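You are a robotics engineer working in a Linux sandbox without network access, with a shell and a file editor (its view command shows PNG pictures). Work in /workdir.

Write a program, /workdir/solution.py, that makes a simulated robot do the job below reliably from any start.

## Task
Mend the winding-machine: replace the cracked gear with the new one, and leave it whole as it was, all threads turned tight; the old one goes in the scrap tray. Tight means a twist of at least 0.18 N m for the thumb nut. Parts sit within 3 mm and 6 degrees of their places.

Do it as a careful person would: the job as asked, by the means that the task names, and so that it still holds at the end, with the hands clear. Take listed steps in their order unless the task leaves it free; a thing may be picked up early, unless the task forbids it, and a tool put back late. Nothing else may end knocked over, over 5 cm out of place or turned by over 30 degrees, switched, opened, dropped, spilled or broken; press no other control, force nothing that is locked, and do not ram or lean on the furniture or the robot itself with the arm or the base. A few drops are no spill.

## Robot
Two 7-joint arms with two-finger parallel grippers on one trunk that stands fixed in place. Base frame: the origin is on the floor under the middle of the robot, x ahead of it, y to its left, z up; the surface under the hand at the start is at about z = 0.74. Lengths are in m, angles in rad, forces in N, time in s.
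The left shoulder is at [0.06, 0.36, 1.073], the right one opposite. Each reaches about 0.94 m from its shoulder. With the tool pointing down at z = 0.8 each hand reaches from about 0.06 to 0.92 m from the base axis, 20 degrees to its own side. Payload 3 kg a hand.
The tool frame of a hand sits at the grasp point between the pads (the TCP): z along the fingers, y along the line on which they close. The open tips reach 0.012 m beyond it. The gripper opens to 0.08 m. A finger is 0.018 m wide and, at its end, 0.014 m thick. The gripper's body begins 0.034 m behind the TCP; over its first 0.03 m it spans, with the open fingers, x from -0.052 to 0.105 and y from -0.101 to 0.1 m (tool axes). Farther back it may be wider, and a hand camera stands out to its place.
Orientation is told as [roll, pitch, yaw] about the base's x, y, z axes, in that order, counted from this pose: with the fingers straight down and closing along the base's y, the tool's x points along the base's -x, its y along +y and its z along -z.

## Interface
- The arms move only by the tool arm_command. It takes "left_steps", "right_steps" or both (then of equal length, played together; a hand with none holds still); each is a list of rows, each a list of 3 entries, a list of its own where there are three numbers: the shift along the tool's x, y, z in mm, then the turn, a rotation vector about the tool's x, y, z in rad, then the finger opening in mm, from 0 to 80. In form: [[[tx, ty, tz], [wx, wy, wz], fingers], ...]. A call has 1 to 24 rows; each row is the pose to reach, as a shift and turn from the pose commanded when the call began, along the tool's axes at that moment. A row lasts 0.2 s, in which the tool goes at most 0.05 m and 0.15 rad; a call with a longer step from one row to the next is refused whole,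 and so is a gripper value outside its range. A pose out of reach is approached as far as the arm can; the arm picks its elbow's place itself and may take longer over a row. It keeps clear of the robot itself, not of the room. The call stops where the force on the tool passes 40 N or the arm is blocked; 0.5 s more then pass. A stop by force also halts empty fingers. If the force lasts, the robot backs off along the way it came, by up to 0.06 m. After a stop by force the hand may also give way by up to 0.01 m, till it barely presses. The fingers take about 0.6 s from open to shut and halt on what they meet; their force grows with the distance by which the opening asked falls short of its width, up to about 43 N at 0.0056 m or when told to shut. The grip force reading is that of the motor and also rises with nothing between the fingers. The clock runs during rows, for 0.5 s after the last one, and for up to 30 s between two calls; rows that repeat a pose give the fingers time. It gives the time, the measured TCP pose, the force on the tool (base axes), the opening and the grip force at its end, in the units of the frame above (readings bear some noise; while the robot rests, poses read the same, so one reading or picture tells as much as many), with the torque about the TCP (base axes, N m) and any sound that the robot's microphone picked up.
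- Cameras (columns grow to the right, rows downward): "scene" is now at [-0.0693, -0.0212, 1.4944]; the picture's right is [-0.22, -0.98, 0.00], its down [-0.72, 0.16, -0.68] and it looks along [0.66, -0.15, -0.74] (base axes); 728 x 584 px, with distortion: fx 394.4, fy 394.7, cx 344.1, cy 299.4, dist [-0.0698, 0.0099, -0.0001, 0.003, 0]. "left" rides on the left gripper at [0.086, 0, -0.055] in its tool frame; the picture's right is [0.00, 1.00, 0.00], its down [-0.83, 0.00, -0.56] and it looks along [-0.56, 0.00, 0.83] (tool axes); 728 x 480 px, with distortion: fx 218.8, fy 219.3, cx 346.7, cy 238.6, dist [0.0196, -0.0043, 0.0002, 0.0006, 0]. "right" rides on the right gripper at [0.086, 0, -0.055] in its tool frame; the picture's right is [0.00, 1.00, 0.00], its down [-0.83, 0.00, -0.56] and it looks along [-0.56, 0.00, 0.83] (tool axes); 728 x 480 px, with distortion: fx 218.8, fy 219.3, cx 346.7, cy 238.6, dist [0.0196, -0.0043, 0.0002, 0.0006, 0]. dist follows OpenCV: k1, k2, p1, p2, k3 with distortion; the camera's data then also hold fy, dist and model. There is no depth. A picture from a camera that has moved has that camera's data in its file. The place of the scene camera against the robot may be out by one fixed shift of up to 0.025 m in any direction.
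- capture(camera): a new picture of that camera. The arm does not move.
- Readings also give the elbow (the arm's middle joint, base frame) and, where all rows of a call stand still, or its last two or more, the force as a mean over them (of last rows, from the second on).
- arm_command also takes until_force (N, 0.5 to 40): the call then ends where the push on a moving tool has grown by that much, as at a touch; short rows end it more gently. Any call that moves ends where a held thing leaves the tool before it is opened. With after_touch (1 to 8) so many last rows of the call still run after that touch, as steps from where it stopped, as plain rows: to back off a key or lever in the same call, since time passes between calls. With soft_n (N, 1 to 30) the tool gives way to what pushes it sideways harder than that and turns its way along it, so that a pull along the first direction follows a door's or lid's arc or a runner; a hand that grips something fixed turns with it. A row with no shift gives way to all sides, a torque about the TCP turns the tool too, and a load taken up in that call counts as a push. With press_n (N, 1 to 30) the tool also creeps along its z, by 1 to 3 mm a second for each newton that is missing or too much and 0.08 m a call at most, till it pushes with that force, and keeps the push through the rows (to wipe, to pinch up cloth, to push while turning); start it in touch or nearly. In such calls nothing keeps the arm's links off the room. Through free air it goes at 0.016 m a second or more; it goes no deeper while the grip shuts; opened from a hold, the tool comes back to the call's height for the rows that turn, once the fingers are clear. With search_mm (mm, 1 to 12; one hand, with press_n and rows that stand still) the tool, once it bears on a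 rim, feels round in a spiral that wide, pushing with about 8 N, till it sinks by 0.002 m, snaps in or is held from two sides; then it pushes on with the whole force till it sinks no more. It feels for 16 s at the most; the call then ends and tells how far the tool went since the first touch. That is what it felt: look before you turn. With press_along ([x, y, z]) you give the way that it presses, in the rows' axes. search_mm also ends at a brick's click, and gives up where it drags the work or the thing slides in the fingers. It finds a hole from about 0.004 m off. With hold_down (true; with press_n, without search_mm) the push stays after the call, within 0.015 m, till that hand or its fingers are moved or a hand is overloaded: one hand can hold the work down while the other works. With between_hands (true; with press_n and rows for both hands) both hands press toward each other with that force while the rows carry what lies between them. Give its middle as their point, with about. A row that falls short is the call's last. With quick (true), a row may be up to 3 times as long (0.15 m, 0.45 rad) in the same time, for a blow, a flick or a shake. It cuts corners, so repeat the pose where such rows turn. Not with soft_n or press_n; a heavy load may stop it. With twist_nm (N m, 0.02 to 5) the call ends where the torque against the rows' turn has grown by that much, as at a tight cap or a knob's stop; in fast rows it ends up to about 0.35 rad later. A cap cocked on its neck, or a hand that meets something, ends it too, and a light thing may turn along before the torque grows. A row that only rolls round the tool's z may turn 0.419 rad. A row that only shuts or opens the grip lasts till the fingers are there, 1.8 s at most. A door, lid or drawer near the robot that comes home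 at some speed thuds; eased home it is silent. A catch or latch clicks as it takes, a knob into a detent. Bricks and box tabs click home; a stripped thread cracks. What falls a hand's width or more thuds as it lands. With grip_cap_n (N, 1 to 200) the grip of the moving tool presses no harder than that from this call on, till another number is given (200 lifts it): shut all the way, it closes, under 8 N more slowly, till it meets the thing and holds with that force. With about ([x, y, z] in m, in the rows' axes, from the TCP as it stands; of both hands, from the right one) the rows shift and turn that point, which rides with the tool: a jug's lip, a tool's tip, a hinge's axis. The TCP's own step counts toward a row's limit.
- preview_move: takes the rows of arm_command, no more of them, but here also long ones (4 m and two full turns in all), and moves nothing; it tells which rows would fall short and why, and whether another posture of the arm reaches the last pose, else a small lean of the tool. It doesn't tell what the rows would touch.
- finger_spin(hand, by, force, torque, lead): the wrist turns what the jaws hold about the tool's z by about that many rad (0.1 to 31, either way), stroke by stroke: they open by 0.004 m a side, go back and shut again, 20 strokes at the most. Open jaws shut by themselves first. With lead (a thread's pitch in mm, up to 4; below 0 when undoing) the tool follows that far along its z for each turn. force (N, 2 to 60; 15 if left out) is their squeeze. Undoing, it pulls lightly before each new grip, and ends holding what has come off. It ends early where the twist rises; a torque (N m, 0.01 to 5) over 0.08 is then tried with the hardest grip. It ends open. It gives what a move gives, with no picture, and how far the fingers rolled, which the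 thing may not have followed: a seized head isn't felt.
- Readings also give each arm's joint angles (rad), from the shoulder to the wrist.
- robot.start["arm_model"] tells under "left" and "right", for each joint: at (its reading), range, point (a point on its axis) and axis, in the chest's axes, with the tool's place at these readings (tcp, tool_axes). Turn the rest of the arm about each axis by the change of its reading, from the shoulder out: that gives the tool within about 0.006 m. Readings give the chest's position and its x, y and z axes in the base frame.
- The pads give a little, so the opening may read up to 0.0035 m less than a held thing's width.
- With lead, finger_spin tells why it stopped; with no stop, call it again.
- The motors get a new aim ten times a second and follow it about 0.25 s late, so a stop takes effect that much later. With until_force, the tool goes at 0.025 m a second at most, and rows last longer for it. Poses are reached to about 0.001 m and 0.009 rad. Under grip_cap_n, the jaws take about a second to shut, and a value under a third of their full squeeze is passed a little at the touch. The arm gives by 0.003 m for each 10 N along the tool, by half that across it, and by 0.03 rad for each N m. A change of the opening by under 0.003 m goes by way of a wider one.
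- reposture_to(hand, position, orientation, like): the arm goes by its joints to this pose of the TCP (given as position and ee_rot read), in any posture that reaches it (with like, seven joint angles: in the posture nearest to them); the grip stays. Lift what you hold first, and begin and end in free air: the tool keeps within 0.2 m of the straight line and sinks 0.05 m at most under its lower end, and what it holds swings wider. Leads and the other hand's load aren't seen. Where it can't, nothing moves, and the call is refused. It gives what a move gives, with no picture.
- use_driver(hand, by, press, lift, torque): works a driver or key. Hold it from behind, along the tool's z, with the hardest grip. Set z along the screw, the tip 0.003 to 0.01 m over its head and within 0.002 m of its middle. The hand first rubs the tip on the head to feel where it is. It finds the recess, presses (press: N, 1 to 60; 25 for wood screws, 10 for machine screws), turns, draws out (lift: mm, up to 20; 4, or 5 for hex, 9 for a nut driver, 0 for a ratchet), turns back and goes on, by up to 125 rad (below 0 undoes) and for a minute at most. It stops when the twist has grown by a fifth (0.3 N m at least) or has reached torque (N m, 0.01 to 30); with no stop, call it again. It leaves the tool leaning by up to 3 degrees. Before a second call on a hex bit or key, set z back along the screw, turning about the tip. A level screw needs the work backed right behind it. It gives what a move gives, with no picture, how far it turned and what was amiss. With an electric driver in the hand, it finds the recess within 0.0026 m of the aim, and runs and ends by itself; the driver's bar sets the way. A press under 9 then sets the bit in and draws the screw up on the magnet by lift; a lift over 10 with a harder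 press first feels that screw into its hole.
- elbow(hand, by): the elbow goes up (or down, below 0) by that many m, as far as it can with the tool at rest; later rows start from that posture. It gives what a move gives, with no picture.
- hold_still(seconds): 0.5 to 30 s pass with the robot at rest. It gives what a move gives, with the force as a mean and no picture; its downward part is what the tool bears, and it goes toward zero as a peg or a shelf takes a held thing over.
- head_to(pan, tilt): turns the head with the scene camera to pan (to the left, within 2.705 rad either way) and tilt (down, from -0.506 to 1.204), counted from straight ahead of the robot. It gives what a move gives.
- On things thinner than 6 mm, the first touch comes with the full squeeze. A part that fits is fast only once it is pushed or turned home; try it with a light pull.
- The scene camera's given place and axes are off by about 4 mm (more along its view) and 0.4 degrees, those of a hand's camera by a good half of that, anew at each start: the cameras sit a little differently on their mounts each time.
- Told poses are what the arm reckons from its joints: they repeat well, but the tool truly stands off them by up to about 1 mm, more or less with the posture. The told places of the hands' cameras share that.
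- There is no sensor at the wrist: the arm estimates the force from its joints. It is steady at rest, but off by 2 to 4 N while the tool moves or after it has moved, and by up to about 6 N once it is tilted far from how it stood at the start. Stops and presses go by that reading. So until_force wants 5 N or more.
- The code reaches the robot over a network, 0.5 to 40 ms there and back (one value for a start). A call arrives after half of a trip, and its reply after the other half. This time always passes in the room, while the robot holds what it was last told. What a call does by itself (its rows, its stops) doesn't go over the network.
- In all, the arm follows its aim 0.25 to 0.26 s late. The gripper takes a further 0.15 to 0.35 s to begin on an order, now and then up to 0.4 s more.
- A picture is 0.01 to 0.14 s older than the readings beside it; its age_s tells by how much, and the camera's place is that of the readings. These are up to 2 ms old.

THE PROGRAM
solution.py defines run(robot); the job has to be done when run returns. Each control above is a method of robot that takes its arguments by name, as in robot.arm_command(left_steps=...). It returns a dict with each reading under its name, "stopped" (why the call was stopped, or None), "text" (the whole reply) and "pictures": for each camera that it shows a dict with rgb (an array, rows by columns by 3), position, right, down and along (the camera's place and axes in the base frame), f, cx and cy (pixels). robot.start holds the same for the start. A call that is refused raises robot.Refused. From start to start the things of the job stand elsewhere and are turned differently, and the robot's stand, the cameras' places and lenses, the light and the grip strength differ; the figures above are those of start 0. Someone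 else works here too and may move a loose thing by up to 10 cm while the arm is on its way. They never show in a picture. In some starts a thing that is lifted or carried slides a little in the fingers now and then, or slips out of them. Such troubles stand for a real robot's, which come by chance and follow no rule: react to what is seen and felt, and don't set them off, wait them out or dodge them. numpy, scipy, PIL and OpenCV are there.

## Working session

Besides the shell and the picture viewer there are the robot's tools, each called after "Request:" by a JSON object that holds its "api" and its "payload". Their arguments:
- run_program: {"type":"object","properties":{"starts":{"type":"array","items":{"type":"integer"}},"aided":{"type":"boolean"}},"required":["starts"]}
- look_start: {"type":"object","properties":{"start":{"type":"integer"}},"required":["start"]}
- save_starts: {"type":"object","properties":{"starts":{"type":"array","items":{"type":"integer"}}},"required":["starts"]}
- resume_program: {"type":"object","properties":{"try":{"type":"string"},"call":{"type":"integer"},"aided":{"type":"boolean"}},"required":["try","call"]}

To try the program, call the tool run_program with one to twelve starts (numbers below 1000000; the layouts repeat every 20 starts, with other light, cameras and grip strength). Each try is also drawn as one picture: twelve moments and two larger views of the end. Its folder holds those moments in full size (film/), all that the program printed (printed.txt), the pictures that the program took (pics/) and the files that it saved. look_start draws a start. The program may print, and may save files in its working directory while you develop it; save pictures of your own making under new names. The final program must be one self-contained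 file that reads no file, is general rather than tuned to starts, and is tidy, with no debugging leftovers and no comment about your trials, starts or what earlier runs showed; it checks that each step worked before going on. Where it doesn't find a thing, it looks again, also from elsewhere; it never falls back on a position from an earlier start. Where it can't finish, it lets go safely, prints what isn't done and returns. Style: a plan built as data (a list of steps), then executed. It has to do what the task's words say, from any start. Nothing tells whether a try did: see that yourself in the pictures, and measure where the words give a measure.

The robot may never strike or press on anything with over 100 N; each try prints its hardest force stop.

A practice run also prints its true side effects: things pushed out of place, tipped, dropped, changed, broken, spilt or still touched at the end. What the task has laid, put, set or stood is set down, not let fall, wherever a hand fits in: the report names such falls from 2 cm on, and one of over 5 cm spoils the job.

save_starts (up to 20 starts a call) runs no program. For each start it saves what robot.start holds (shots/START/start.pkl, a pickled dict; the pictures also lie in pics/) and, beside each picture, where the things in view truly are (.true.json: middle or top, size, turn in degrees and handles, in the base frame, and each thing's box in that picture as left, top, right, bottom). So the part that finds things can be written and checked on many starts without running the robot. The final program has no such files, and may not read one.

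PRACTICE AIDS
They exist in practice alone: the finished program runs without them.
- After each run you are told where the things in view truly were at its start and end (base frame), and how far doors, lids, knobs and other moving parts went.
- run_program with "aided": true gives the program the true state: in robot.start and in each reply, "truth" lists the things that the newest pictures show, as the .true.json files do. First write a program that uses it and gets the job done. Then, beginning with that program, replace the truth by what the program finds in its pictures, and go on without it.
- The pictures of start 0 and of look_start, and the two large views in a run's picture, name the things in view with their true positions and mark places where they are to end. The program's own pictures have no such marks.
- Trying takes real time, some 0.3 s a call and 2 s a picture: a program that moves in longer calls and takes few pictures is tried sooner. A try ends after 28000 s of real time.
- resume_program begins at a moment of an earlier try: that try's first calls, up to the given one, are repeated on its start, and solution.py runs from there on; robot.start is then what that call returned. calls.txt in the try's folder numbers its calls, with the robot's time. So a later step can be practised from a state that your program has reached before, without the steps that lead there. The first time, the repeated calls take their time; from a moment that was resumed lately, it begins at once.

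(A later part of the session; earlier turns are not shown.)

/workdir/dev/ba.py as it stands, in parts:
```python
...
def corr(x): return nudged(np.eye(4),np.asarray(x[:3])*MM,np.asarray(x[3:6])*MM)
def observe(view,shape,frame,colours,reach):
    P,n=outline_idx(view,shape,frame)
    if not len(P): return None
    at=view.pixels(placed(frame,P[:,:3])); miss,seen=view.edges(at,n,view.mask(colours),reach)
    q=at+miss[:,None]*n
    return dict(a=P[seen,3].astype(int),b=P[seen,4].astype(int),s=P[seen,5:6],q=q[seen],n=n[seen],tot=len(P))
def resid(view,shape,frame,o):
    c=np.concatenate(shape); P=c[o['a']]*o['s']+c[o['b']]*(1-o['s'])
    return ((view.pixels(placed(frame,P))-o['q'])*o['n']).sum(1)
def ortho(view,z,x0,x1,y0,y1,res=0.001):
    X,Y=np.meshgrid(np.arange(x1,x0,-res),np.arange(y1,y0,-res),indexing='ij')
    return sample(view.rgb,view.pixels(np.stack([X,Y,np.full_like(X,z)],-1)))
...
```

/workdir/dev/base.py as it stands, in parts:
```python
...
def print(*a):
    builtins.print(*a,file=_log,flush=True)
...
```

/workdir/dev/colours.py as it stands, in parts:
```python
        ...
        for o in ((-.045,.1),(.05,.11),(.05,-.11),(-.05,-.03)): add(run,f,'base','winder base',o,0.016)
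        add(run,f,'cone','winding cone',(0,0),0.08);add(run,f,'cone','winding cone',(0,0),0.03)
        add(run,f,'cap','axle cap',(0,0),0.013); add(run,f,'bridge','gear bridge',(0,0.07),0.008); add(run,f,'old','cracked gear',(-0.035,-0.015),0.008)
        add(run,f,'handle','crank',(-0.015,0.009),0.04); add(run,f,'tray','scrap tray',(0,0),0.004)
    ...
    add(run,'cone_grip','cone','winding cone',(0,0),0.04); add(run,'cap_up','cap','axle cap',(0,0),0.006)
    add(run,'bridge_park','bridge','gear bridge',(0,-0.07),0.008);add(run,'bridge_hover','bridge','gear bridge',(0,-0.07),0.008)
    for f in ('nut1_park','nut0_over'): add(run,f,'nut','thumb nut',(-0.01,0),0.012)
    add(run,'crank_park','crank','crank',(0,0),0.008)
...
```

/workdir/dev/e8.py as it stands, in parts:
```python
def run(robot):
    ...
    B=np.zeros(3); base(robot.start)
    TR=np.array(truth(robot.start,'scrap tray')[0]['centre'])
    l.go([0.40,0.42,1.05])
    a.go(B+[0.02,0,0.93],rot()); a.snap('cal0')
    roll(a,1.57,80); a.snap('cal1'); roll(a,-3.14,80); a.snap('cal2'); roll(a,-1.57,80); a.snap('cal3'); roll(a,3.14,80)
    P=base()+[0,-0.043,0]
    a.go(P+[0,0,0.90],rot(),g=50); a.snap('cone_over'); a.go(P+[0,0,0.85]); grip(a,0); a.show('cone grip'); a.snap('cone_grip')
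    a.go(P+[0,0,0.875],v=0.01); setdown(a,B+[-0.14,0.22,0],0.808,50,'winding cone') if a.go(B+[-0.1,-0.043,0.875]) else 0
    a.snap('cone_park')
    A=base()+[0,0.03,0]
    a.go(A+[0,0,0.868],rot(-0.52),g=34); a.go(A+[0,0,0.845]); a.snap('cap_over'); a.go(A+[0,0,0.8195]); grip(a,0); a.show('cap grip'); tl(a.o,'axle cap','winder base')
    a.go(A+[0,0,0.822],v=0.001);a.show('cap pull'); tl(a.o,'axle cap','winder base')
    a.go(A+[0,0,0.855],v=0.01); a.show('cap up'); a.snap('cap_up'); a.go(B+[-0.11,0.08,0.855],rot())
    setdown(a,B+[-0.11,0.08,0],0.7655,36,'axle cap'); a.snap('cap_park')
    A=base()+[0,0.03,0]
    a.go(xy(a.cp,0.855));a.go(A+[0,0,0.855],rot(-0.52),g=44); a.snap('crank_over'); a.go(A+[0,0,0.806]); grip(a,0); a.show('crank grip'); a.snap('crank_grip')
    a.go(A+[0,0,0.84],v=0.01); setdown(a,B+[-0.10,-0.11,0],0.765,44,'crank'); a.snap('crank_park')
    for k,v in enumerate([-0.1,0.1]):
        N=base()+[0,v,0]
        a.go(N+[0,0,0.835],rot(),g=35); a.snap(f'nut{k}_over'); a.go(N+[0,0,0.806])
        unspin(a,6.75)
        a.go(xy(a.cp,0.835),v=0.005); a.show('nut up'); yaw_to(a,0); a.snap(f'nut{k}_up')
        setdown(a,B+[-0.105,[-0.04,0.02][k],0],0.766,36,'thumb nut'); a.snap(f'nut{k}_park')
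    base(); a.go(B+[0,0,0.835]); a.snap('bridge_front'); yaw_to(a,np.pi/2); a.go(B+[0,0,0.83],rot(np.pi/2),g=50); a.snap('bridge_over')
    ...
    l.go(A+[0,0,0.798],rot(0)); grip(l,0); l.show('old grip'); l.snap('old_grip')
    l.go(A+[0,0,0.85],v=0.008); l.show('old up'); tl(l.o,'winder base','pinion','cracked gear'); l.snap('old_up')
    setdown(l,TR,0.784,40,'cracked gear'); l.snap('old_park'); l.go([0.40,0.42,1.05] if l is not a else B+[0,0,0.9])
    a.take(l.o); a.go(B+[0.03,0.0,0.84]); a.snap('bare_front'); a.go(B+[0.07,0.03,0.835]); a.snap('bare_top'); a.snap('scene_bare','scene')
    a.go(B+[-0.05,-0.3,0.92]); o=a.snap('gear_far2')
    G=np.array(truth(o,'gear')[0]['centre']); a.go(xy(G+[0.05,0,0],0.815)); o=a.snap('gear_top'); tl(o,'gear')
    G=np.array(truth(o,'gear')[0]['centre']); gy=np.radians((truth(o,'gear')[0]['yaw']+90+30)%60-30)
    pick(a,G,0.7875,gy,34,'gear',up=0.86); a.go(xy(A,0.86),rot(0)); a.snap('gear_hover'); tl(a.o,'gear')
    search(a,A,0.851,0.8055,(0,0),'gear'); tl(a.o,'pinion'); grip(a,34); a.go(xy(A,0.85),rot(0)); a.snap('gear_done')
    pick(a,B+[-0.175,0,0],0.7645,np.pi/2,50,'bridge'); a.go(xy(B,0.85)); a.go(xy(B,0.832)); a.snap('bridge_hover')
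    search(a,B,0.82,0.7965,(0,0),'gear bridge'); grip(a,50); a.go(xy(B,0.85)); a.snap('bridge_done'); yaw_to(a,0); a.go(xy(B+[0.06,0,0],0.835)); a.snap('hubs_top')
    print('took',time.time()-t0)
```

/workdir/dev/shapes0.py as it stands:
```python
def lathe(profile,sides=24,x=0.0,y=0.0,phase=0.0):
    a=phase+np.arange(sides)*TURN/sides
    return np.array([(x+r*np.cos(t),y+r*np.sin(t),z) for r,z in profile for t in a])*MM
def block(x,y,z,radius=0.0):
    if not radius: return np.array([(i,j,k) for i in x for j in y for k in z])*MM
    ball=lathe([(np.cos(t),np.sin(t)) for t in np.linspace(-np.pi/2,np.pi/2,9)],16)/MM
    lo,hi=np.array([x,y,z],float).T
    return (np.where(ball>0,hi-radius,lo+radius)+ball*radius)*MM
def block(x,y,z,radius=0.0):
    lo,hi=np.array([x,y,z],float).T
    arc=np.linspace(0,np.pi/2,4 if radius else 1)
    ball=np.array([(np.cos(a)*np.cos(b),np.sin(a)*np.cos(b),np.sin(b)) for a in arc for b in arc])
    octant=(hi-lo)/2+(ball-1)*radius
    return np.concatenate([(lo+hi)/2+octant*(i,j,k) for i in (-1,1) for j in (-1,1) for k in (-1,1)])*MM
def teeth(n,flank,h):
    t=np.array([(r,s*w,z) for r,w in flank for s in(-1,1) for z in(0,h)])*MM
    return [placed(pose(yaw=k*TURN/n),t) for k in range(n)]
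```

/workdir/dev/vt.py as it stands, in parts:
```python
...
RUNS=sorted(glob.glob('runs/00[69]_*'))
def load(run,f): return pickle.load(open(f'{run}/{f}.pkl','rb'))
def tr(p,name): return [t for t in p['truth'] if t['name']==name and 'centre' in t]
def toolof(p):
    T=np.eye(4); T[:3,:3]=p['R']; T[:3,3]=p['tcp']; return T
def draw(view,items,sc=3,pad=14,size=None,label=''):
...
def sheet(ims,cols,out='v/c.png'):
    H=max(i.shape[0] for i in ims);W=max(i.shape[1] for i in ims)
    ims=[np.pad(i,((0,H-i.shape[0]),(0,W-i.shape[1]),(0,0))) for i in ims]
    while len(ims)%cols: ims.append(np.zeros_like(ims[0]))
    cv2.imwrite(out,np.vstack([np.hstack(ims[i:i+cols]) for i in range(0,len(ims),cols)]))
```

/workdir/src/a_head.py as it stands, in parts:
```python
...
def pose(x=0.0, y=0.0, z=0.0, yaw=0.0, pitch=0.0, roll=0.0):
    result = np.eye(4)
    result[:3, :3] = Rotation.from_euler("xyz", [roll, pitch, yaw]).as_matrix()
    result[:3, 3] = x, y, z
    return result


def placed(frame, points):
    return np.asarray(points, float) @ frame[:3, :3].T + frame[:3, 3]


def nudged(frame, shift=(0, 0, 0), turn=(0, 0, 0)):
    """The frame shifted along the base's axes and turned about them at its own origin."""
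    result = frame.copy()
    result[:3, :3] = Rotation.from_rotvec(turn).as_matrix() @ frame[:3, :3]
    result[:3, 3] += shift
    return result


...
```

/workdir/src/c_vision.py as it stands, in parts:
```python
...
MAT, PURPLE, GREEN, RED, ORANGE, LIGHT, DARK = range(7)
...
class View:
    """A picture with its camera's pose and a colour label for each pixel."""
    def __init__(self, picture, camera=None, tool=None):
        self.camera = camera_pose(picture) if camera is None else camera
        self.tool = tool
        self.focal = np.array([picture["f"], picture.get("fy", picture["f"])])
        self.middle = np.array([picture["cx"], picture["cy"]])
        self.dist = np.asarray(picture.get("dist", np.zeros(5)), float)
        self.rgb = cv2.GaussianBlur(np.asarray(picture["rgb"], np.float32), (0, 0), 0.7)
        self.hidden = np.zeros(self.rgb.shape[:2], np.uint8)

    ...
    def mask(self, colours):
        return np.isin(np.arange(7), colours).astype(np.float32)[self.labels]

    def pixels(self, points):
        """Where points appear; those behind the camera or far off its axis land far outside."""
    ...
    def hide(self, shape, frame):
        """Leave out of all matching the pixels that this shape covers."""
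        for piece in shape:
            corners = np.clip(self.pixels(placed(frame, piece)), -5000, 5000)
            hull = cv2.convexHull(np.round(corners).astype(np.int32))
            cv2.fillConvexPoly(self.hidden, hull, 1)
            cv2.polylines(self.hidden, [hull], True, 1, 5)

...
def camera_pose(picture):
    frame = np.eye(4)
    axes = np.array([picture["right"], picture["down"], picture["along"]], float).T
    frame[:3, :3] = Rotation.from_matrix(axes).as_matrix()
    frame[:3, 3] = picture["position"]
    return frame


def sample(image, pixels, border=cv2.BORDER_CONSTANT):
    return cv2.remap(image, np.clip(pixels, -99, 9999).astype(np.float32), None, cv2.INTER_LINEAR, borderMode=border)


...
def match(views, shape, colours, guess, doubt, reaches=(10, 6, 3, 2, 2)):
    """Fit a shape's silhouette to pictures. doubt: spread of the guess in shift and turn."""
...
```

View /workdir/v/c.png

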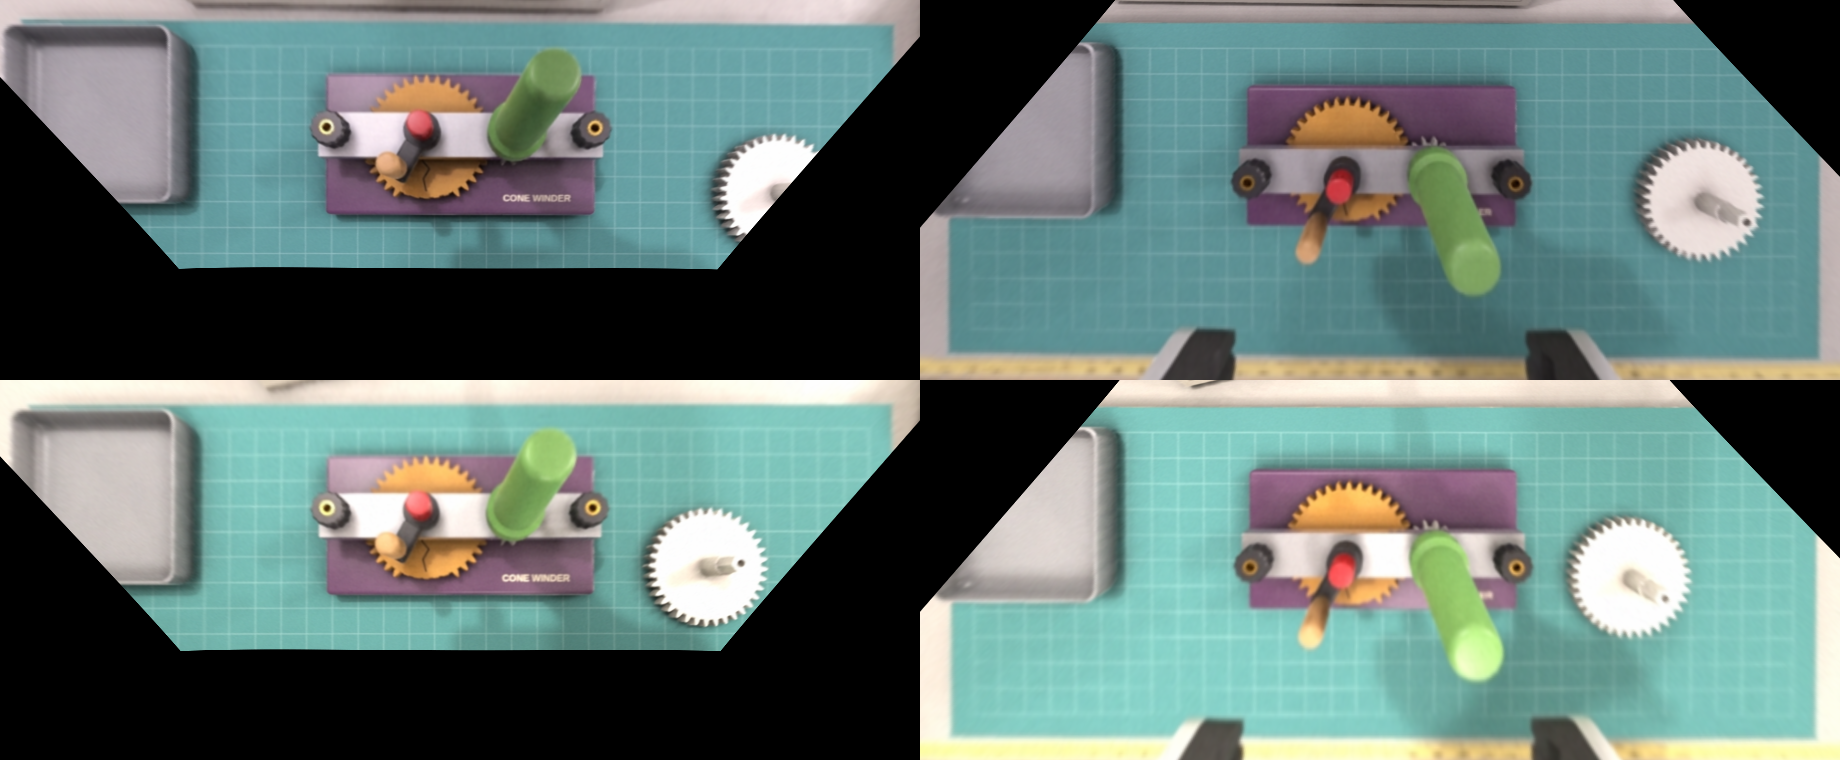

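```bash
cd /workdir; cat > dev/t2.py <<'E'
exec(open('dev/ba.py').read())
for run in RUNS[3:7]:
    print(run)
    for f in ['cal0','cal1','cal2','cal3','cone_over','cone_grip','nut0_over','gear_top','bridge_over','bridge_grip']:
        p=load(run,f); M=inverse(toolof(p))@camera_pose(p); d=M[:3,3]-[.0855,0,-.0554]; print('  ',f.ljust(12),M[:3,3]*1000,'world',p['R']@d*1000,Rotation.from_matrix(M[:3,:3]).as_euler('xyz')*1000)
for i in range(8):
    s=pickle.load(open(f'shots/{i}/start.pkl','rb'))
    for h in ['right','left']:
        e=s[h+'_ee_rot']; T=pose(*s[h+'_position'],e[2],e[1],e[0])@POINTING_DOWN
        M=inverse(T)@camera_pose(s['pictures'][h]); print(i,h,M[:3,3]*1000,Rotation.from_matrix(M[:3,:3]).as_euler('xyz')*1000)
E
python dev/t2.py
```

```text
runs/009_start10
   cal0         [ 84.9    0.61 -55.6 ] world [0.6  0.61 0.2 ] [-598.49    2.09 1568.62]
   cal1         [ 85.93   0.73 -55.46] world [0.73 0.43 0.06] [-596.99    2.61 1570.39]
   cal2         [ 85.31  -1.2  -55.73] world [1.2  0.19 0.33] [-597.68   -1.66 1569.54]
   cal3         [ 86.53  -0.38 -55.56] world [1.03 0.39 0.16] [-595.79    0.13 1572.99]
   cone_over    [ 84.91   0.63 -55.73] world [0.59 0.63 0.33] [-598.82    1.   1570.41]
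   cone_grip    [ 84.71   0.32 -55.63] world [0.79 0.32 0.23] [-598.24    1.37 1570.74]
   nut0_over    [ 84.8    0.14 -55.5 ] world [0.7  0.14 0.1 ] [-599.85    0.18 1572.01]
   gear_top     [ 84.61   0.46 -55.53] world [0.89 0.46 0.13] [-600.41   -0.92 1571.94]
   bridge_over  [ 85.37  -0.89 -55.74] world [0.89 0.13 0.34] [-596.53   -2.5  1571.16]
   bridge_grip  [ 84.98  -1.01 -55.77] world [1.01 0.51 0.37] [-596.63   -1.39 1571.03]
runs/009_start16
   cal0         [ 84.7   -0.12 -55.4 ] world [ 0.8  -0.13  0.  ] [-596.6     0.07 1570.45]
   cal1         [ 85.42   0.83 -55.43] world [ 0.82 -0.09  0.03] [-597.7    -0.44 1568.29]
   cal2         [ 85.97  -0.85 -55.54] world [ 0.86 -0.47  0.14] [-595.94    0.3  1570.71]
   cal3         [ 86.57   0.21 -55.34] world [ 1.07 -0.21 -0.06] [-597.42    0.66 1570.86]
   cone_over    [ 84.89  -0.18 -55.47] world [ 0.61 -0.18  0.07] [-596.98    0.06 1571.24]
   cone_grip    [ 84.91  -0.32 -55.43] world [ 0.59 -0.32  0.03] [-597.61   -0.39 1570.81]
   nut0_over    [ 84.91  -0.2  -55.03] world [ 0.59 -0.2  -0.37] [-597.48    0.95 1571.6 ]
   gear_top     [ 84.8   -0.15 -55.6 ] world [ 0.7  -0.16  0.2 ] [-596.69   -0.6  1572.03]
   bridge_over  [ 86.3   -0.84 -55.5 ] world [ 0.84 -0.8   0.1 ] [-597.26    0.34 1570.9 ]
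   bridge_grip  [ 86.    -0.75 -55.4 ] world [ 0.75 -0.5   0.  ] [-598.04   -0.49 1570.79]
runs/009_start19
   cal0         [ 85.52  -1.12 -55.45] world [-0.02 -1.12  0.06] [-597.3     0.7  1570.78]
   cal1         [ 84.53  -0.08 -55.56] world [-0.08 -0.97  0.16] [-598.37    0.05 1570.56]
   cal2         [ 86.59  -0.24 -55.67] world [ 0.25 -1.09  0.27] [-595.79    2.32 1570.82]
   cal3         [ 85.47   1.26 -55.74] world [-0.02 -1.27  0.34] [-596.79   -0.09 1571.6 ]
   cone_over    [ 85.82  -1.04 -55.73] world [-0.32 -1.04  0.33] [-596.29   -0.05 1570.49]
   cone_grip    [ 85.08  -0.9  -55.64] world [ 0.42 -0.9   0.24] [-596.57   -0.4  1570.26]
   nut0_over    [ 85.49  -0.95 -55.47] world [ 0.01 -0.95  0.07] [-596.15    0.02 1571.27]
   gear_top     [ 85.37  -1.06 -55.75] world [ 0.13 -1.06  0.34] [-595.36   -1.19 1571.61]
   bridge_over  [ 86.61  -0.27 -55.43] world [ 0.26 -1.11  0.03] [-597.33    0.85 1569.89]
   bridge_grip  [ 86.81  -0.27 -55.83] world [ 0.26 -1.31  0.43] [-596.16    1.53 1570.45]
runs/009_start2
   cal0         [ 84.57   0.21 -55.45] world [0.93 0.21 0.04] [-597.97    1.81 1571.06]
   cal1         [ 85.52   0.98 -55.53] world [0.98 0.01 0.13] [-596.57    0.8  1571.06]
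   cal2         [ 85.6   -1.23 -55.57] world [ 1.23 -0.08  0.17] [-597.24   -0.47 1572.23]
   cal3         [ 86.7    0.27 -55.5 ] world [ 1.21 -0.26  0.1 ] [-597.34   -0.51 1572.46]
   cone_over    [ 84.8  -0.2 -55.8] world [ 0.7 -0.2  0.4] [-597.99    0.32 1571.24]
   cone_grip    [ 84.6    0.27 -55.5 ] world [0.9  0.27 0.1 ] [-598.35    0.55 1572.81]
   nut0_over    [ 84.5    0.06 -55.7 ] world [1.   0.06 0.3 ] [-598.7    -0.02 1572.11]
   gear_top     [ 84.72   0.05 -55.56] world [0.78 0.05 0.16] [-597.65    1.05 1572.99]
   bridge_over  [ 85.42  -1.06 -55.53] world [1.06 0.08 0.13] [-597.65    0.33 1571.25]
   bridge_grip  [ 85.42  -0.89 -55.63] world [0.89 0.08 0.23] [-597.15    0.08 1573.07]
0 right [ 85.39  -0.67 -55.37] [-595.99   -0.81 1569.71]
0 left [ 85.5  -0.1 -54.9] [-596.32   -0.05 1570.99]
1 right [ 86.2   0.5 -55.3] [-596.54    0.95 1572.49]
1 left [ 85.81  -0.02 -54.93] [-596.77    0.91 1571.93]
2 right [ 84.7    0.03 -55.9 ] [-597.71    0.1  1571.23]
2 left [ 85.4   0.1 -55. ] [-596.77    0.43 1572.19]
3 right [ 86.11  -0.5  -55.43] [-596.6     1.71 1570.76]
3 left [ 85.89  -0.17 -54.97] [-596.49    0.89 1570.61]
4 right [ 86.21  -0.37 -55.43] [-598.24    1.21 1571.1 ]
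4 left [ 85.7   0.1 -54.8] [-597.49    0.78 1571.05]
5 right [ 85.41   1.   -55.43] [-598.18   -0.46 1570.  ]
5 left [ 85.9   0.5 -55. ] [-597.63    0.06 1570.96]
6 right [ 85.1   -0.59 -55.1 ] [-597.4     0.39 1570.01]
6 left [ 85.8  -0.1 -54.7] [-597.32   -0.19 1569.86]
7 right [ 86.5    0.17 -55.2 ] [-597.77    0.25 1572.7 ]
7 left [ 85.7   -0.15 -54.7 ] [-596.19   -0.77 1572.46]
```

```bash
cd /workdir; cat >> dev/ba.py <<'E'
MOUNT=pose(.0856,0,-.0554,np.pi/2,0,-0.5974)
def tool2(p,mode='told'):
    T=camera_pose(p)@inverse(MOUNT)
    if mode=='told': T[:3,3]=p['tcp']
    return T
def handshape(w):
    w=w*500
    out=[block((-60,62),(-110,110),(-70,-33))]
    for s in(-1,1):
        out.append(np.array([(x,s*(w+y),z) for x in(-10,10) for y,z in[(0,13),(15,13),(0,-11),(18,-11)]])*MM)
        out.append(np.array([(k*x,s*(w+y),z) for k in(-1,1) for x,y,z in[(10,6,-9),(10,17,-6),(15,20,-36),(15,48,-36),(12,36,-18)]])*MM)
    return out
def mkview(p,C=np.eye(4),mode='told'):
    T=tool2(p,mode); v=View(p,T@C@MOUNT,T); v.hide(handshape(p['w'])[1:],T); v.hidden[412:]=1; return v
E
cat > dev/t3.py <<'E'
exec(open('dev/ba.py').read())
import sys
mode=sys.argv[1]
FS=['cal0','cal1','cal2','cal3','cone_over','cap_over','nut0_over','nut1_over','bridge_front','bridge_over','open_front','bare_front','bare_top','gear_far','crank_park','cap_park']
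out={}
for run in RUNS:
    ps=[load(run,f) for f in FS]; vs=[mkview(p,mode=mode) for p in ps]
    c=tr(ps[0],'project board')[0]['centre']
    # x: cam 6, mat x y z yaw, focal, pitch u, pitch v
    x=np.zeros(15); f0=vs[0].focal.copy(); m0=vs[0].middle.copy()
    gs=[cv2.GaussianBlur(v.rgb[...,0],(0,0),0.3) for v in vs]
    ok=[cv2.erode(cv2.morphologyEx(v.mask([MAT]),cv2.MORPH_CLOSE,np.ones((3,3)))*(1-v.hidden),np.ones((9,9))) for v in vs]
    def setv(x):
        for v in vs: v.camera=v.tool@corr(x)@MOUNT; v.focal=f0*(1+x[10]*1e-3); v.middle=m0+x[13:15]
        return pose(c[0]+x[6]*MM,c[1]+x[7]*MM,.751+x[8]*MM,x[9]*MM)
    if run==RUNS[0]:
        v=vs[3]; o=ortho(v,.751,c[0]-.16,c[0]+.16,c[1]-.22,c[1]-.16)[...,0].mean(1); o-=cv2.blur(o,(1,9))[:,0]; print([160-i for i in range(1,len(o)-1) if o[i]>max(o[i-1],o[i+1],1.5)])
        o=ortho(v,.751,c[0]+.115,c[0]+.135,c[1]-.22,c[1]+.22)[...,0].mean(0); o-=cv2.blur(o,(1,9))[:,0]; print([220-i for i in range(1,len(o)-1) if o[i]>max(o[i-1],o[i+1],1.5)])
        v=vs[0]; o=ortho(v,.751,c[0]-.16,c[0]+.16,c[1]+.16,c[1]+.22)[...,0].mean(1); o-=cv2.blur(o,(1,9))[:,0]; print([160-i for i in range(1,len(o)-1) if o[i]>max(o[i-1],o[i+1],1.5)])
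        o=ortho(v,.751,c[0]-.07,c[0]-.04,c[1]-.22,c[1]+.22)[...,0].mean(0); o-=cv2.blur(o,(1,9))[:,0]; print([220-i for i in range(1,len(o)-1) if o[i]>max(o[i-1],o[i+1],1.5)])
    break
E
python dev/t3.py told
```

```text
[137, 111, 86, 61, 35, 11, 4, -5, -14, -23, -33, -42, -51, -58, -66, -90, -115]
[201, 176, 151, 125, 100, 75, 49, 24, -1, -27, -52, -77, -103, -128, -153, -178, -203]
[142, 117, 91, 66, 40, 16, -10, -35, -60, -77]
[203, 178, 152, 127, 101, 76, 51, 26, 0, -25, -50, -76, -101, -126, -152, -177, -206, -213]
```

```bash
cd /workdir; python - <<'E'
s=open('dev/t3.py').read()
s=s[:s.index('    if run==RUNS[0]')]+'''    P=[];D=[]
    for u in -165+25.4*np.arange(2,13):
        for w in np.arange(-15,15,.25)+.125: P.append((u,w*25.4,0));D.append((0,1,0))
    for w in 25.4*np.arange(-15,16):
        for u in np.arange(2,12,.25)+.125: P.append((-165+25.4*u,w,0));D.append((1,0,0))
    P=np.array(P)*MM;D=np.array(D)*MM
    def pts(x): return placed(setv(x),P*[1+x[11]*1e-3,1+x[12]*1e-3,1])
    for reach in (6,4,2,2):
        W=pts(x); obs=[]
        for v,g,k in zip(vs,gs,ok):
            at=v.pixels(W); t=v.pixels(W+D)-at; n=t[:,::-1]*(1,-1); n/=norm(n,axis=1,keepdims=True)+1e-9
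            dist=norm(W-v.camera[:3,3],axis=1)
            i=np.where((sample(k,at[None])[0]>.99)&(dist<.3))[0]
            st=np.arange(-reach-2,reach+2.01,.25)
            pr=sum(sample(g,at[i,None]+st[:,None]*n[i,None]+t[i,None]*q) for q in(-1,0,1))/3
            r=pr[:,8:-8]-(pr[:,:-16]+pr[:,16:])/2; st=st[8:-8]; b=r.argmax(1); pk=r.max(1)
            wt=np.maximum(r-0.6*pk[:,None],0)*(abs(st-st[b,None])<1.6); m=(wt*st).sum(1)/(wt.sum(1)+1e-9)
            good=pk>3; obs.append((i[good],(at[i]+m[:,None]*n[i])[good],n[i][good]))
        def res(x):
            W=pts(x); return np.concatenate([((v.pixels(W[i])-q)*n).sum(1) for v,(i,q,n) in zip(vs,obs)]+[[x[8]*100]*20]+([x[10:15]*100]*20 if len(sys.argv)>2 else []))
        x=least_squares(res,x,loss='cauchy',f_scale=reach/5,x_scale=1.0,diff_step=None).x
    r=res(x); print(run[-8:],x,'mad %.3f'%np.median(abs(r)),len(r)); out[run]=x
pickle.dump(out,open('dev/cal_%s.pkl'%mode,'wb'))
'''
open('dev/t3.py','w').write(s)
E
(python dev/t3.py told > /tmp/a.txt &  python dev/t3.py cam > /tmp/b.txt; wait); cat /tmp/a.txt /tmp/b.txt
```

```text
6_start1 [ 3.34 -0.16 -1.    0.58 -3.03 -2.76 -0.23 -0.3  -0.   -0.78  1.12  0.52  0.55 -0.28 -0.71] mad 0.210 6899
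_start13 [-2.89  0.89  2.88 -2.48  0.87 -4.87  1.08  0.03 -0.   -0.55 -3.76  1.1   2.15 -0.66 -0.27] mad 0.215 6725
6_start3 [ 0.46  1.05 -3.55  3.29 -3.43 -6.04 -0.88  0.48 -0.    0.88  0.79  1.1   0.53 -0.49 -0.72] mad 0.209 7395
_start10 [ 1.88  2.09 -2.42  5.74  4.41  3.1   0.07  0.02  0.    0.27 -1.01  0.52  0.34 -0.33 -0.71] mad 0.183 7029
_start16 [-0.76  0.31  3.34  4.34  3.7  -1.53  0.51 -0.34  0.   -0.29  0.4   1.67  2.28 -0.39 -0.4 ] mad 0.187 7183
_start19 [ 2.17 -1.64  1.49  0.18 -2.15  0.66 -0.91 -0.14 -0.    0.59  1.04  1.06  0.95 -0.41 -0.48] mad 0.182 6850
9_start2 [-5.07  1.02  5.86  5.23  1.01 -1.9  -0.53 -0.33 -0.   -0.68 -2.64  1.67  0.71 -0.14 -1.12] mad 0.292 6988
9_start4 [-0.92  1.46  0.41  3.09 -1.31 -7.18 -0.65 -0.6  -0.   -1.44  1.79 -0.51 -1.   -0.2  -0.69] mad 0.205 6740
9_start5 [ 3.26 -1.24 -2.56  2.65  2.28 -1.43 -0.85  0.04  0.    0.4  -1.23  0.99 -0.02 -0.32 -0.75] mad 0.180 7001
9_start7 [-0.12  2.36  2.54  0.34 -3.08 -2.67 -0.45  0.58 -0.    1.2  -1.31  4.72  1.5   0.2  -1.27] mad 0.422 7367
9_start8 [ 2.74  0.24  1.19 -0.62  2.68 -0.83 -0.11  0.2  -0.    0.53 -0.19  1.36  0.82 -0.47 -0.72] mad 0.172 7217
6_start1 [ 3.45 -0.17 -1.07  0.33 -3.14 -3.06 -1.06  0.41 -0.   -0.55  0.69  1.23  0.91 -0.3  -0.73] mad 0.182 6881
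_start13 [-2.8   1.04  3.09 -2.32  1.7  -5.2   0.91 -0.69  0.   -0.18 -4.16  1.82  1.67 -0.62 -0.74] mad 0.219 6739
6_start3 [ 0.09  0.75 -3.52  3.55 -2.48 -5.95 -1.3  -0.15  0.    1.01 -0.07  0.94  0.7  -0.86 -0.66] mad 0.232 7407
_start10 [ 2.05  2.16 -2.49  5.87  3.62  3.09  1.08  0.4   0.    0.17  0.62  1.13  0.98 -0.24 -0.62] mad 0.171 7001
_start16 [-0.88  0.44  3.41  4.49  4.07 -0.68  1.39 -0.58  0.   -1.29  0.72  1.37  1.71 -0.25 -0.48] mad 0.215 7192
_start19 [ 2.37 -1.6   1.71  0.31 -2.8   0.6  -0.99 -1.15 -0.    0.65  1.07  1.74  0.63 -0.5  -0.66] mad 0.200 6853
9_start2 [-4.82  0.82  5.73  5.15  0.51 -1.75  0.51 -0.27 -0.   -0.52 -0.38  2.25  0.89 -0.39 -1.12] mad 0.316 6978
9_start4 [-0.99  1.04  0.56  3.33 -1.02 -6.6  -1.31 -1.1   0.   -1.69  1.36 -0.41 -0.62 -0.75 -0.78] mad 0.231 6750
9_start5 [ 3.48 -1.41 -2.49  2.59  1.63 -1.86 -0.64  0.84  0.    0.87  0.11  0.36 -0.21 -0.33 -0.78] mad 0.191 6994
9_start7 [ 0.38  2.62  2.3   0.67 -2.37 -2.64 -1.27  0.95 -0.    1.23 -0.88  6.72  3.32  0.4  -1.84] mad 0.489 7360
9_start8 [ 2.4   0.01  1.26 -0.43  2.73 -0.68 -0.14 -0.75  0.    0.38 -0.45  0.83  0.93 -0.63 -0.49] mad 0.211 7224
```

```bash
cd /workdir; sed -i 's/self.middle = np.array(\[picture\["cx"\], picture\["cy"\]\])/self.middle = np.array([picture["cx"], picture["cy"]]) - 0.5/' src/c_vision.py; sed -i 's/for reach in (6,4,2,2):/for reach in (10,8,6,4,3,2,2):/; s/,len(r)); out/,len(r),np.array([np.median(abs(((v.pixels(pts(x)[i])-q)*n).sum(1))) for v,(i,q,n) in zip(vs,obs)])); out/' dev/t3.py; sed -i "s/print(run\[-8:\],x,/print(run[-8:],x[:10],/" dev/t3.py; export OMP_NUM_THREADS=1; (python dev/t3.py told 1 > /tmp/a.txt &  python dev/t3.py cam 1 > /tmp/b.txt; wait); cat /tmp/a.txt; cut -c1-90 /tmp/b.txt
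```

```text
6_start1 [ 3.1  -0.29 -0.89  0.74 -3.27 -2.52 -0.18 -0.31 -0.   -0.96] mad 0.216 7008 [0.28 0.18 0.15 0.23 0.28 0.35 0.18 0.23 0.27 0.14 0.29 0.19 0.34 0.14 0.18 0.16]
_start13 [-2.58  1.02  2.8  -2.47  0.98 -5.06  1.08  0.06 -0.   -0.35] mad 0.236 6831 [0.43 0.16 0.17 0.24 0.23 0.16 0.19 0.19 0.32 0.45 0.45 0.57 0.16 0.52 0.18 0.17]
6_start3 [ 0.25  1.08 -3.46  3.34 -3.85 -5.75 -0.83  0.5  -0.    0.63] mad 0.213 7502 [0.36 0.22 0.19 0.19 0.15 0.29 0.17 0.23 0.25 0.44 0.25 0.2  0.2  0.13 0.17 0.4 ]
_start10 [ 1.86  1.97 -2.6   5.82  3.89  3.12  0.09 -0.   -0.    0.29] mad 0.183 7129 [0.24 0.12 0.13 0.15 0.16 0.24 0.27 0.17 0.26 0.16 0.22 0.18 0.2  0.15 0.25 0.15]
_start16 [-0.94  0.31  3.73  4.62  4.06 -1.21  0.57 -0.35  0.   -0.46] mad 0.213 7299 [0.18 0.16 0.13 0.12 0.31 0.14 0.3  0.35 0.17 0.33 0.19 0.25 0.21 0.24 0.18 0.32]
_start19 [ 2.   -1.68  1.78  0.21 -2.04  0.75 -0.88 -0.14 -0.    0.48] mad 0.186 6958 [0.13 0.19 0.2  0.26 0.15 0.26 0.18 0.17 0.18 0.34 0.2  0.18 0.22 0.18 0.28 0.18]
9_start2 [-5.12  0.77  5.36  5.34 -0.62 -1.8  -0.49 -0.35 -0.   -0.7 ] mad 0.302 7085 [0.59 0.24 0.2  0.3  0.18 0.41 0.32 0.26 0.41 0.14 0.18 0.46 0.16 0.16 0.62 0.55]
9_start4 [-1.1   1.23  0.41  3.19 -1.55 -7.   -0.64 -0.64 -0.   -1.53] mad 0.209 6829 [0.16 0.14 0.17 0.17 0.28 0.39 0.21 0.33 0.22 0.25 0.18 0.26 0.19 0.37 0.15 0.17]
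9_start5 [ 3.21 -1.33 -2.8   2.86  1.86 -1.33 -0.84  0.03  0.    0.29] mad 0.189 7091 [0.15 0.13 0.17 0.18 0.13 0.25 0.19 0.19 0.2  0.23 0.24 0.21 0.29 0.19 0.11 0.37]
9_start7 [-0.47  2.02  2.36  1.28 -4.74 -1.77 -0.37  0.52 -0.    0.34] mad 0.421 7476 [1.46 0.32 0.38 0.4  0.14 0.23 0.82 0.63 0.54 0.24 0.23 1.19 1.53 0.15 0.73 0.86]
9_start8 [ 2.57  0.25  1.19 -0.52  2.3  -0.72 -0.08  0.21 -0.    0.4 ] mad 0.179 7322 [0.21 0.17 0.23 0.21 0.13 0.17 0.19 0.17 0.25 0.14 0.2  0.16 0.3  0.19 0.16 0.16]
6_start1 [ 3.19 -0.26 -0.95  0.52 -3.44 -2.88 -1.    0.4  -0.   -0.72] mad 0.195 6992 [0.2
_start13 [-2.61  1.17  2.71 -2.25  0.78 -5.29  0.92 -0.66  0.   -0.1 ] mad 0.225 6841 [0.4
6_start3 [-0.03  1.03 -3.49  3.48 -2.8  -6.   -1.27 -0.14  0.    0.99] mad 0.238 7508 [0.3
_start10 [ 1.84  2.01 -2.33  6.02  3.52  3.29  1.12  0.38 -0.    0.05] mad 0.169 7114 [0.2
_start16 [-1.07  0.31  3.75  4.77  4.15 -0.53  1.46 -0.62  0.   -1.29] mad 0.230 7307 [0.1
_start19 [ 2.09 -1.53  1.9   0.46 -2.85  0.79 -0.95 -1.13 -0.    0.39] mad 0.218 6958 [0.2
9_start2 [-5.12  0.74  5.56  5.12 -0.91 -1.69  0.61 -0.28 -0.   -0.7 ] mad 0.344 7077 [0.6
9_start4 [-1.16  1.18  0.5   3.12 -1.57 -6.63 -1.31 -1.09  0.   -1.8 ] mad 0.232 6843 [0.1
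9_start5 [ 3.34 -1.51 -2.63  2.7   1.13 -1.74 -0.63  0.85  0.    0.76] mad 0.190 7085 [0.1
9_start7 [-0.38  2.04  2.18  1.11 -5.5  -2.04 -1.11  0.86 -0.    0.41] mad 0.560 7456 [1.6
9_start8 [ 2.37  0.12  1.33 -0.43  2.75 -0.73 -0.11 -0.76  0.    0.4 ] mad 0.220 7334 [0.2
```

```bash
cd /workdir; cat >> dev/ba.py <<'E'
CAL={k:corr(v) for k,v in pickle.load(open('dev/cal_told.pkl','rb')).items()}
GOOD=[r for r in RUNS if not r.endswith(('start7','start2'))]
def fitshape(groups,shapef,s0,colours,doubt,sprior=3.0,reaches=(4,3,2,2),verbose=True):
    """groups: list of [views, guess frame, extra]; shapef(s,extra)"""
    s=np.array(s0,float); s0=s.copy(); F=[g[1] for g in groups]; doubt=np.array(doubt)
    for reach in reaches:
        H=np.diag(np.ones(len(s))/np.array(sprior)**2); gvec=-H@(s-s0); keep=[]; allr=[]; tot=0
        for g,f in zip(groups,F):
            sh=shapef(s,g[2]); ob=[(v,observe(v,sh,f,colours,reach)) for v in g[0]]; ob=[(v,o) for v,o in ob if o and len(o['a'])]
            if not ob: keep.append(None); continue
            tot+=sum(o['tot'] for v,o in ob)
            R=lambda sh,f: np.concatenate([resid(v,sh,f,o) for v,o in ob])
            r=R(sh,f); allr.append(r)
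            Js=np.array([(R(shapef(s+e*1e-3,g[2]),f)-r)/1e-3 for e in np.eye(len(s))]).T
            Jp=np.array([(R(sh,nudged(f,e[:3]*1e-6,e[3:]*1e-6))-r)/1e-6 for e in np.eye(6)]).T
            w=1/(1+(r/(reach/3))**2)
            A=Jp.T*w@Jp+np.diag(1/doubt**2); B=Jp.T*w@Js; b=-Jp.T*w@r-np.concatenate(gap(g[1],f))/doubt**2
            Ai=inverse(A); H+=Js.T*w@Js-B.T@Ai@B; gvec+=-Js.T*w@r-B.T@Ai@b; keep.append((Ai,B,b))
        ds=np.linalg.solve(H,gvec); s=s+ds
        for i,k in enumerate(keep):
            if k: d=k[0]@(k[2]-k[1]@ds); F[i]=nudged(F[i],d[:3],d[3:])
        r=np.concatenate(allr)
    if verbose: print('s',s,'mad %.3f'%np.median(abs(r)),'share %.2f'%((abs(r)<1.1).sum()/tot))
    return s,F
E
cat > dev/t4.py <<'E'
exec(open('dev/ba.py').read())
def pads(s,w):
    pts=s.reshape(-1,3)
    return [np.array([(i*x,k*(w*500+y),z) for x,y,z in pts for i in(-1,1)])*MM for k in(-1,1)]
groups=[]
for run in GOOD:
    for f in ['cal1','cal2','gear_far','bare_front','open_front','gear_far2']:
        p=load(run,f); T=tool2(p); v=View(p,T@CAL[run]@MOUNT,T); groups.append([[v],T,.08])
print([load(r,'cal1')['w'] for r in RUNS])
s0=[9,1.5,12, 9,10,12, 9,1.5,-7, 9,10,-7, 9,0,6, 9,0,0]
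s,F=fitshape(groups,pads,s0,[DARK],[1e-6]*6,sprior=0.5,reaches=(5,4,3,2,2,2,2))
print(s.reshape(-1,3))
ims=[draw(g[0][0],[(pads(s,.08),f)],size=(950,300)) for g,f in list(zip(groups,F))[::9]]
sheet(ims,2)
for run in RUNS:
    for fs in [['cal1'],['cal2'],['gear_far'],['cal0','cal1','cal2','cal3']]:
        vs=[View(load(run,f),MOUNT) for f in fs]
        m=match(vs,pads(s,.08),[DARK],np.eye(4),[.004]*3+[.005]*3,(16,10,6,3,2,2))
        print(run[-7:],np.concatenate(gap(CAL[run],inverse(m.frame)))*1000,'%.2f'%m.share,end=' | ')
    print()
E
python dev/t4.py
```

```text
[0.08, 0.08, 0.08, 0.0801, 0.08, 0.0801, 0.0801, 0.08, 0.0799, 0.0799, 0.0801]
s [ 6.78 -0.35 10.98  6.84 10.4  11.05  9.05  0.04 -5.29  9.71  8.77 -5.18  8.78  0.14  6.78  9.37  0.27 -0.2 ] mad 0.500 share 0.66
[[ 6.78 -0.35 10.98]
 [ 6.84 10.4  11.05]
 [ 9.05  0.04 -5.29]
 [ 9.71  8.77 -5.18]
 [ 8.78  0.14  6.78]
 [ 9.37  0.27 -0.2 ]]
_start1 [-0.32 -0.23 -0.    1.03  3.03  2.06] 0.82 | _start1 [-0.33 -0.2  -0.03 -0.84  2.5   2.01] 0.94 | _start1 [ 0.08 -0.2  -0.29  0.28  3.18  2.41] 0.95 | _start1 [-0.3  -0.21 -0.04 -0.1   1.14  2.22] 0.83 | 
start13 [ 0.45  0.27 -0.03  3.   -2.18  5.48] 0.84 | start13 [ 0.46  0.29 -0.07  1.33 -2.23  3.84] 0.96 | start13 [ 0.81  0.29 -0.32  1.89 -1.5   4.11] 0.93 | start13 [ 0.47  0.27 -0.07  1.85 -3.87  4.09] 0.87 | 
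_start3 [-0.68 -0.47  1.08  0.83  3.62  3.67] 0.81 | _start3 [-0.7  -0.44  1.01 -1.33  3.47  3.31] 0.93 | _start3 [-0.66 -0.44  1.01 -0.69  3.19  3.5 ] 0.96 | _start3 [-0.64 -0.48  1.03 -1.19  1.99  2.06] 0.87 | 
start10 [ 0.14 -0.29 -0.15 -2.41 -4.18 -3.78] 0.81 | start10 [ 0.07 -0.23 -0.09 -5.14 -4.01 -3.92] 0.85 | start10 [ 0.45 -0.25 -0.38 -3.16 -4.12 -4.53] 0.89 | start10 [ 0.14 -0.23 -0.16 -2.57 -5.19 -3.01] 0.80 | 
start16 [-0.1  -0.18 -0.6  -1.5  -4.73 -0.48] 0.82 | start16 [-0.09 -0.13 -0.6  -1.83 -3.81 -0.16] 0.91 | start16 [ 0.2  -0.14 -0.82 -1.77 -3.5  -0.28] 0.95 | start16 [-0.1  -0.16 -0.6  -1.34 -4.68 -0.89] 0.84 | 
start19 [-0.51  0.11  0.37  0.77  1.56 -0.38] 0.81 | start19 [-0.54  0.17  0.35 -0.13  1.9  -0.49] 0.91 | start19 [-0.17  0.16  0.12  0.46  1.67 -0.27] 0.91 | start19 [-0.51  0.13  0.37 -0.27  1.55 -0.93] 0.81 | 
_start2 [-0.04 -0.35  0.37 -1.7  -0.93  0.69] 0.81 | _start2 [-0.11 -0.31  0.39 -3.55 -1.51  0.1 ] 0.85 | _start2 [ 0.22 -0.31  0.17 -2.69 -1.15  0.3 ] 0.93 | _start2 [-0.07 -0.31  0.37 -1.96 -4.01  0.89] 0.79 | 
_start4 [-0.39 -0.11  0.41  1.    0.75  3.77] 0.87 | _start4 [-0.43 -0.04  0.46 -1.1   0.76  3.96] 0.80 | _start4 [-0.08 -0.07  0.19  1.11  2.41  3.6 ] 0.90 | _start4 [-0.4  -0.1   0.4   0.12 -0.02  2.1 ] 0.79 | 
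_start5 [-0.29 -0.03  0.13 -0.1  -1.93 -0.35] 0.82 | _start5 [-0.28  0.02  0.1   0.09 -1.51 -0.14] 0.90 | _start5 [ 0.02 -0.01 -0.12 -0.44 -1.37 -0.45] 0.91 | _start5 [-0.29 -0.01  0.12  0.08 -1.26 -0.44] 0.82 | 
_start7 [-0.48 -0.48 -0.23 -0.76  3.88  2.06] 0.82 | _start7 [-0.46 -0.48 -0.24 -1.91  4.42  1.41] 0.91 | _start7 [-0.15 -0.48 -0.46 -1.24  4.72  2.03] 0.96 | _start7 [-0.46 -0.49 -0.23 -1.46  3.    1.28] 0.88 | 
_start8 [-0.13  0.03 -0.33  0.83 -2.18  0.25] 0.82 | _start8 [-0.19  0.09 -0.29  0.71 -1.81  0.07] 0.88 | _start8 [ 0.15  0.05 -0.54  0.21 -2.02  0.32] 0.84 | _start8 [-0.17  0.04 -0.31  0.55 -1.88 -0.93] 0.80 | 
```

View /workdir/v/c.png

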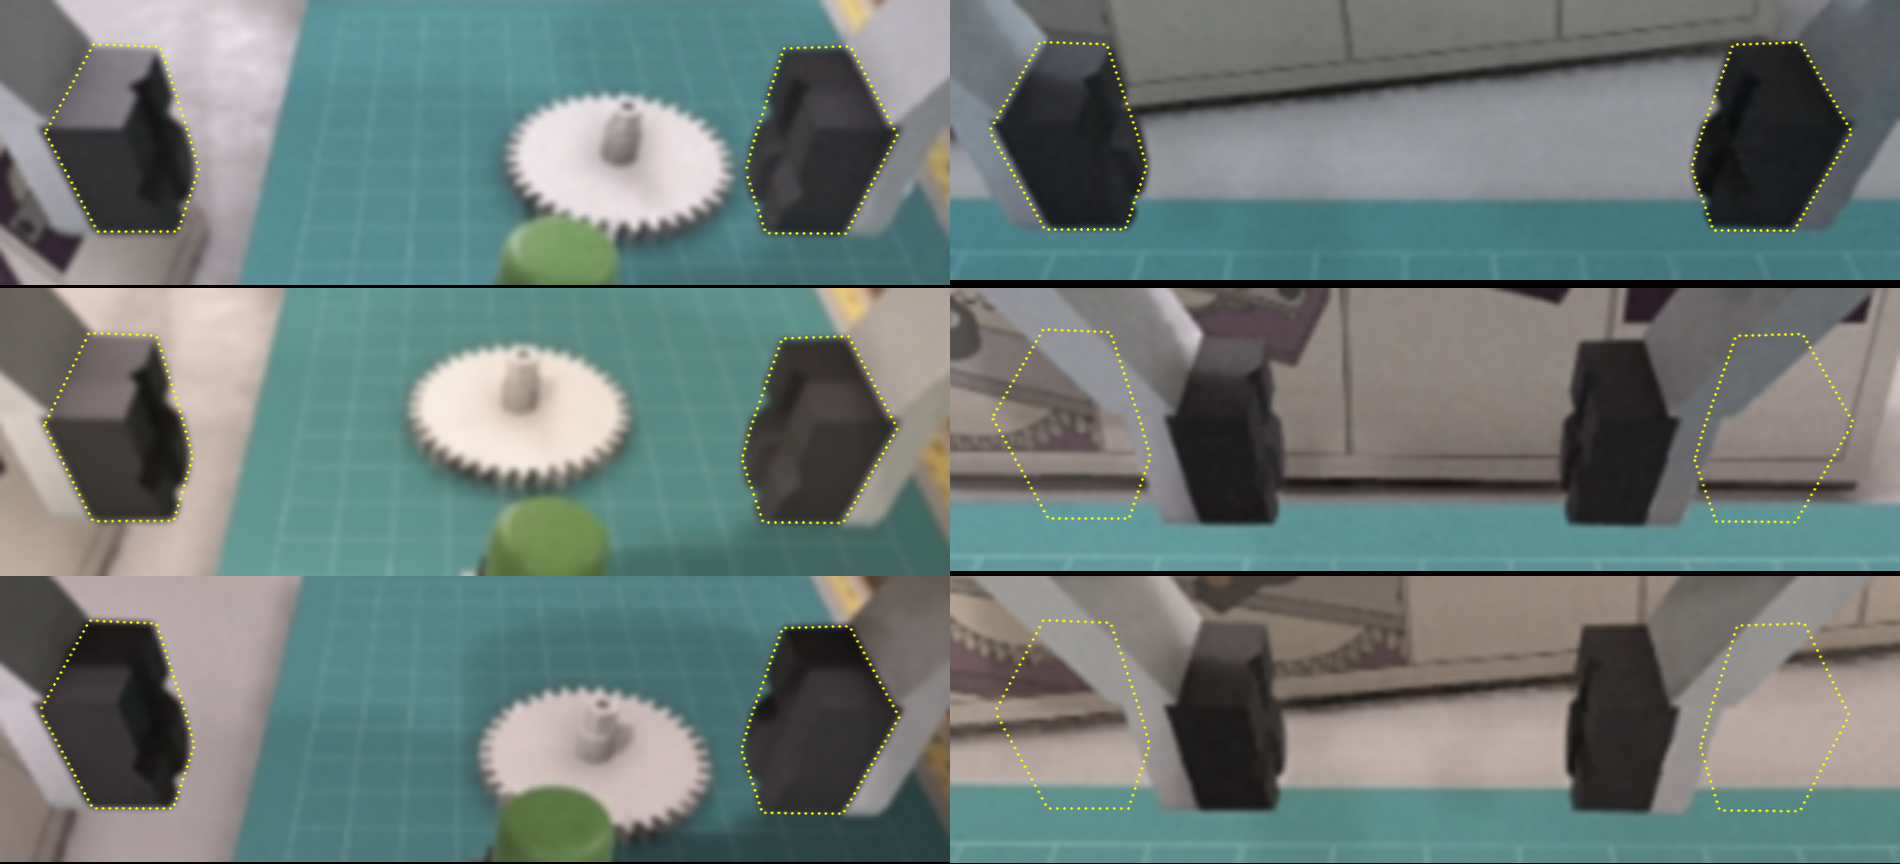

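```bash
cd /workdir; cat > dev/t5.py <<'E'
exec(open('dev/ba.py').read())
def crop(run,f,name,k=0,r=0.03):
    p=load(run,f); v=mkview(p,CAL[run]); t=tr(p,name); t.sort(key=lambda t:norm(np.array(t['centre'])-p['tcp'])); t=t[k]
    c=np.array(t['centre']); u=v.pixels(c); R=int(r/ (inverse(v.camera)@np.r_[c,1])[2]*219)
    im=np.pad(p['rgb'][:,:,::-1],((300,300),(300,300),(0,0)))[int(u[1])-R+300:int(u[1])+R+300,int(u[0])-R+300:int(u[0])+R+300][::-1,::-1]
    im=cv2.resize(im,(380,380),interpolation=cv2.INTER_CUBIC); im=(255*(im/255.)**0.8).astype(np.uint8); cv2.putText(im,f,(2,12),0,.45,(0,255,255)); return im
r='runs/009_start8'
sheet([crop(r,'cone_over','winding cone',r=.055),crop(r,'cone_park','winding cone',r=.055),crop(r,'cone_grip','winding cone',r=.055),crop(r,'cap_over','axle cap',r=.03),crop(r,'cap_up','axle cap',r=.025),
crop(r,'crank_over','crank',r=.04),crop(r,'crank_grip','crank',r=.05),crop(r,'crank_park','crank',r=.04),crop(r,'nut0_park','crank',r=.05),crop(r,'nut0_up','thumb nut',r=.025),
crop(r,'nut0_over','thumb nut',r=.025),crop(r,'nut0_park','thumb nut',r=.025),crop(r,'bare_front','pinion',r=.03),crop(r,'bare_top','pinion',r=.04),crop(r,'hubs_top','pinion',r=.03),
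crop(r,'gear_top','gear',r=.07),crop(r,'gear_pre','gear',r=.07),crop(r,'hubs_top','gear',r=.04),crop(r,'gear_done','pinion',r=.04),crop(r,'bridge_park','gear bridge',r=.13)],5)
E
python dev/t5.py
```

```text
(no output)
```

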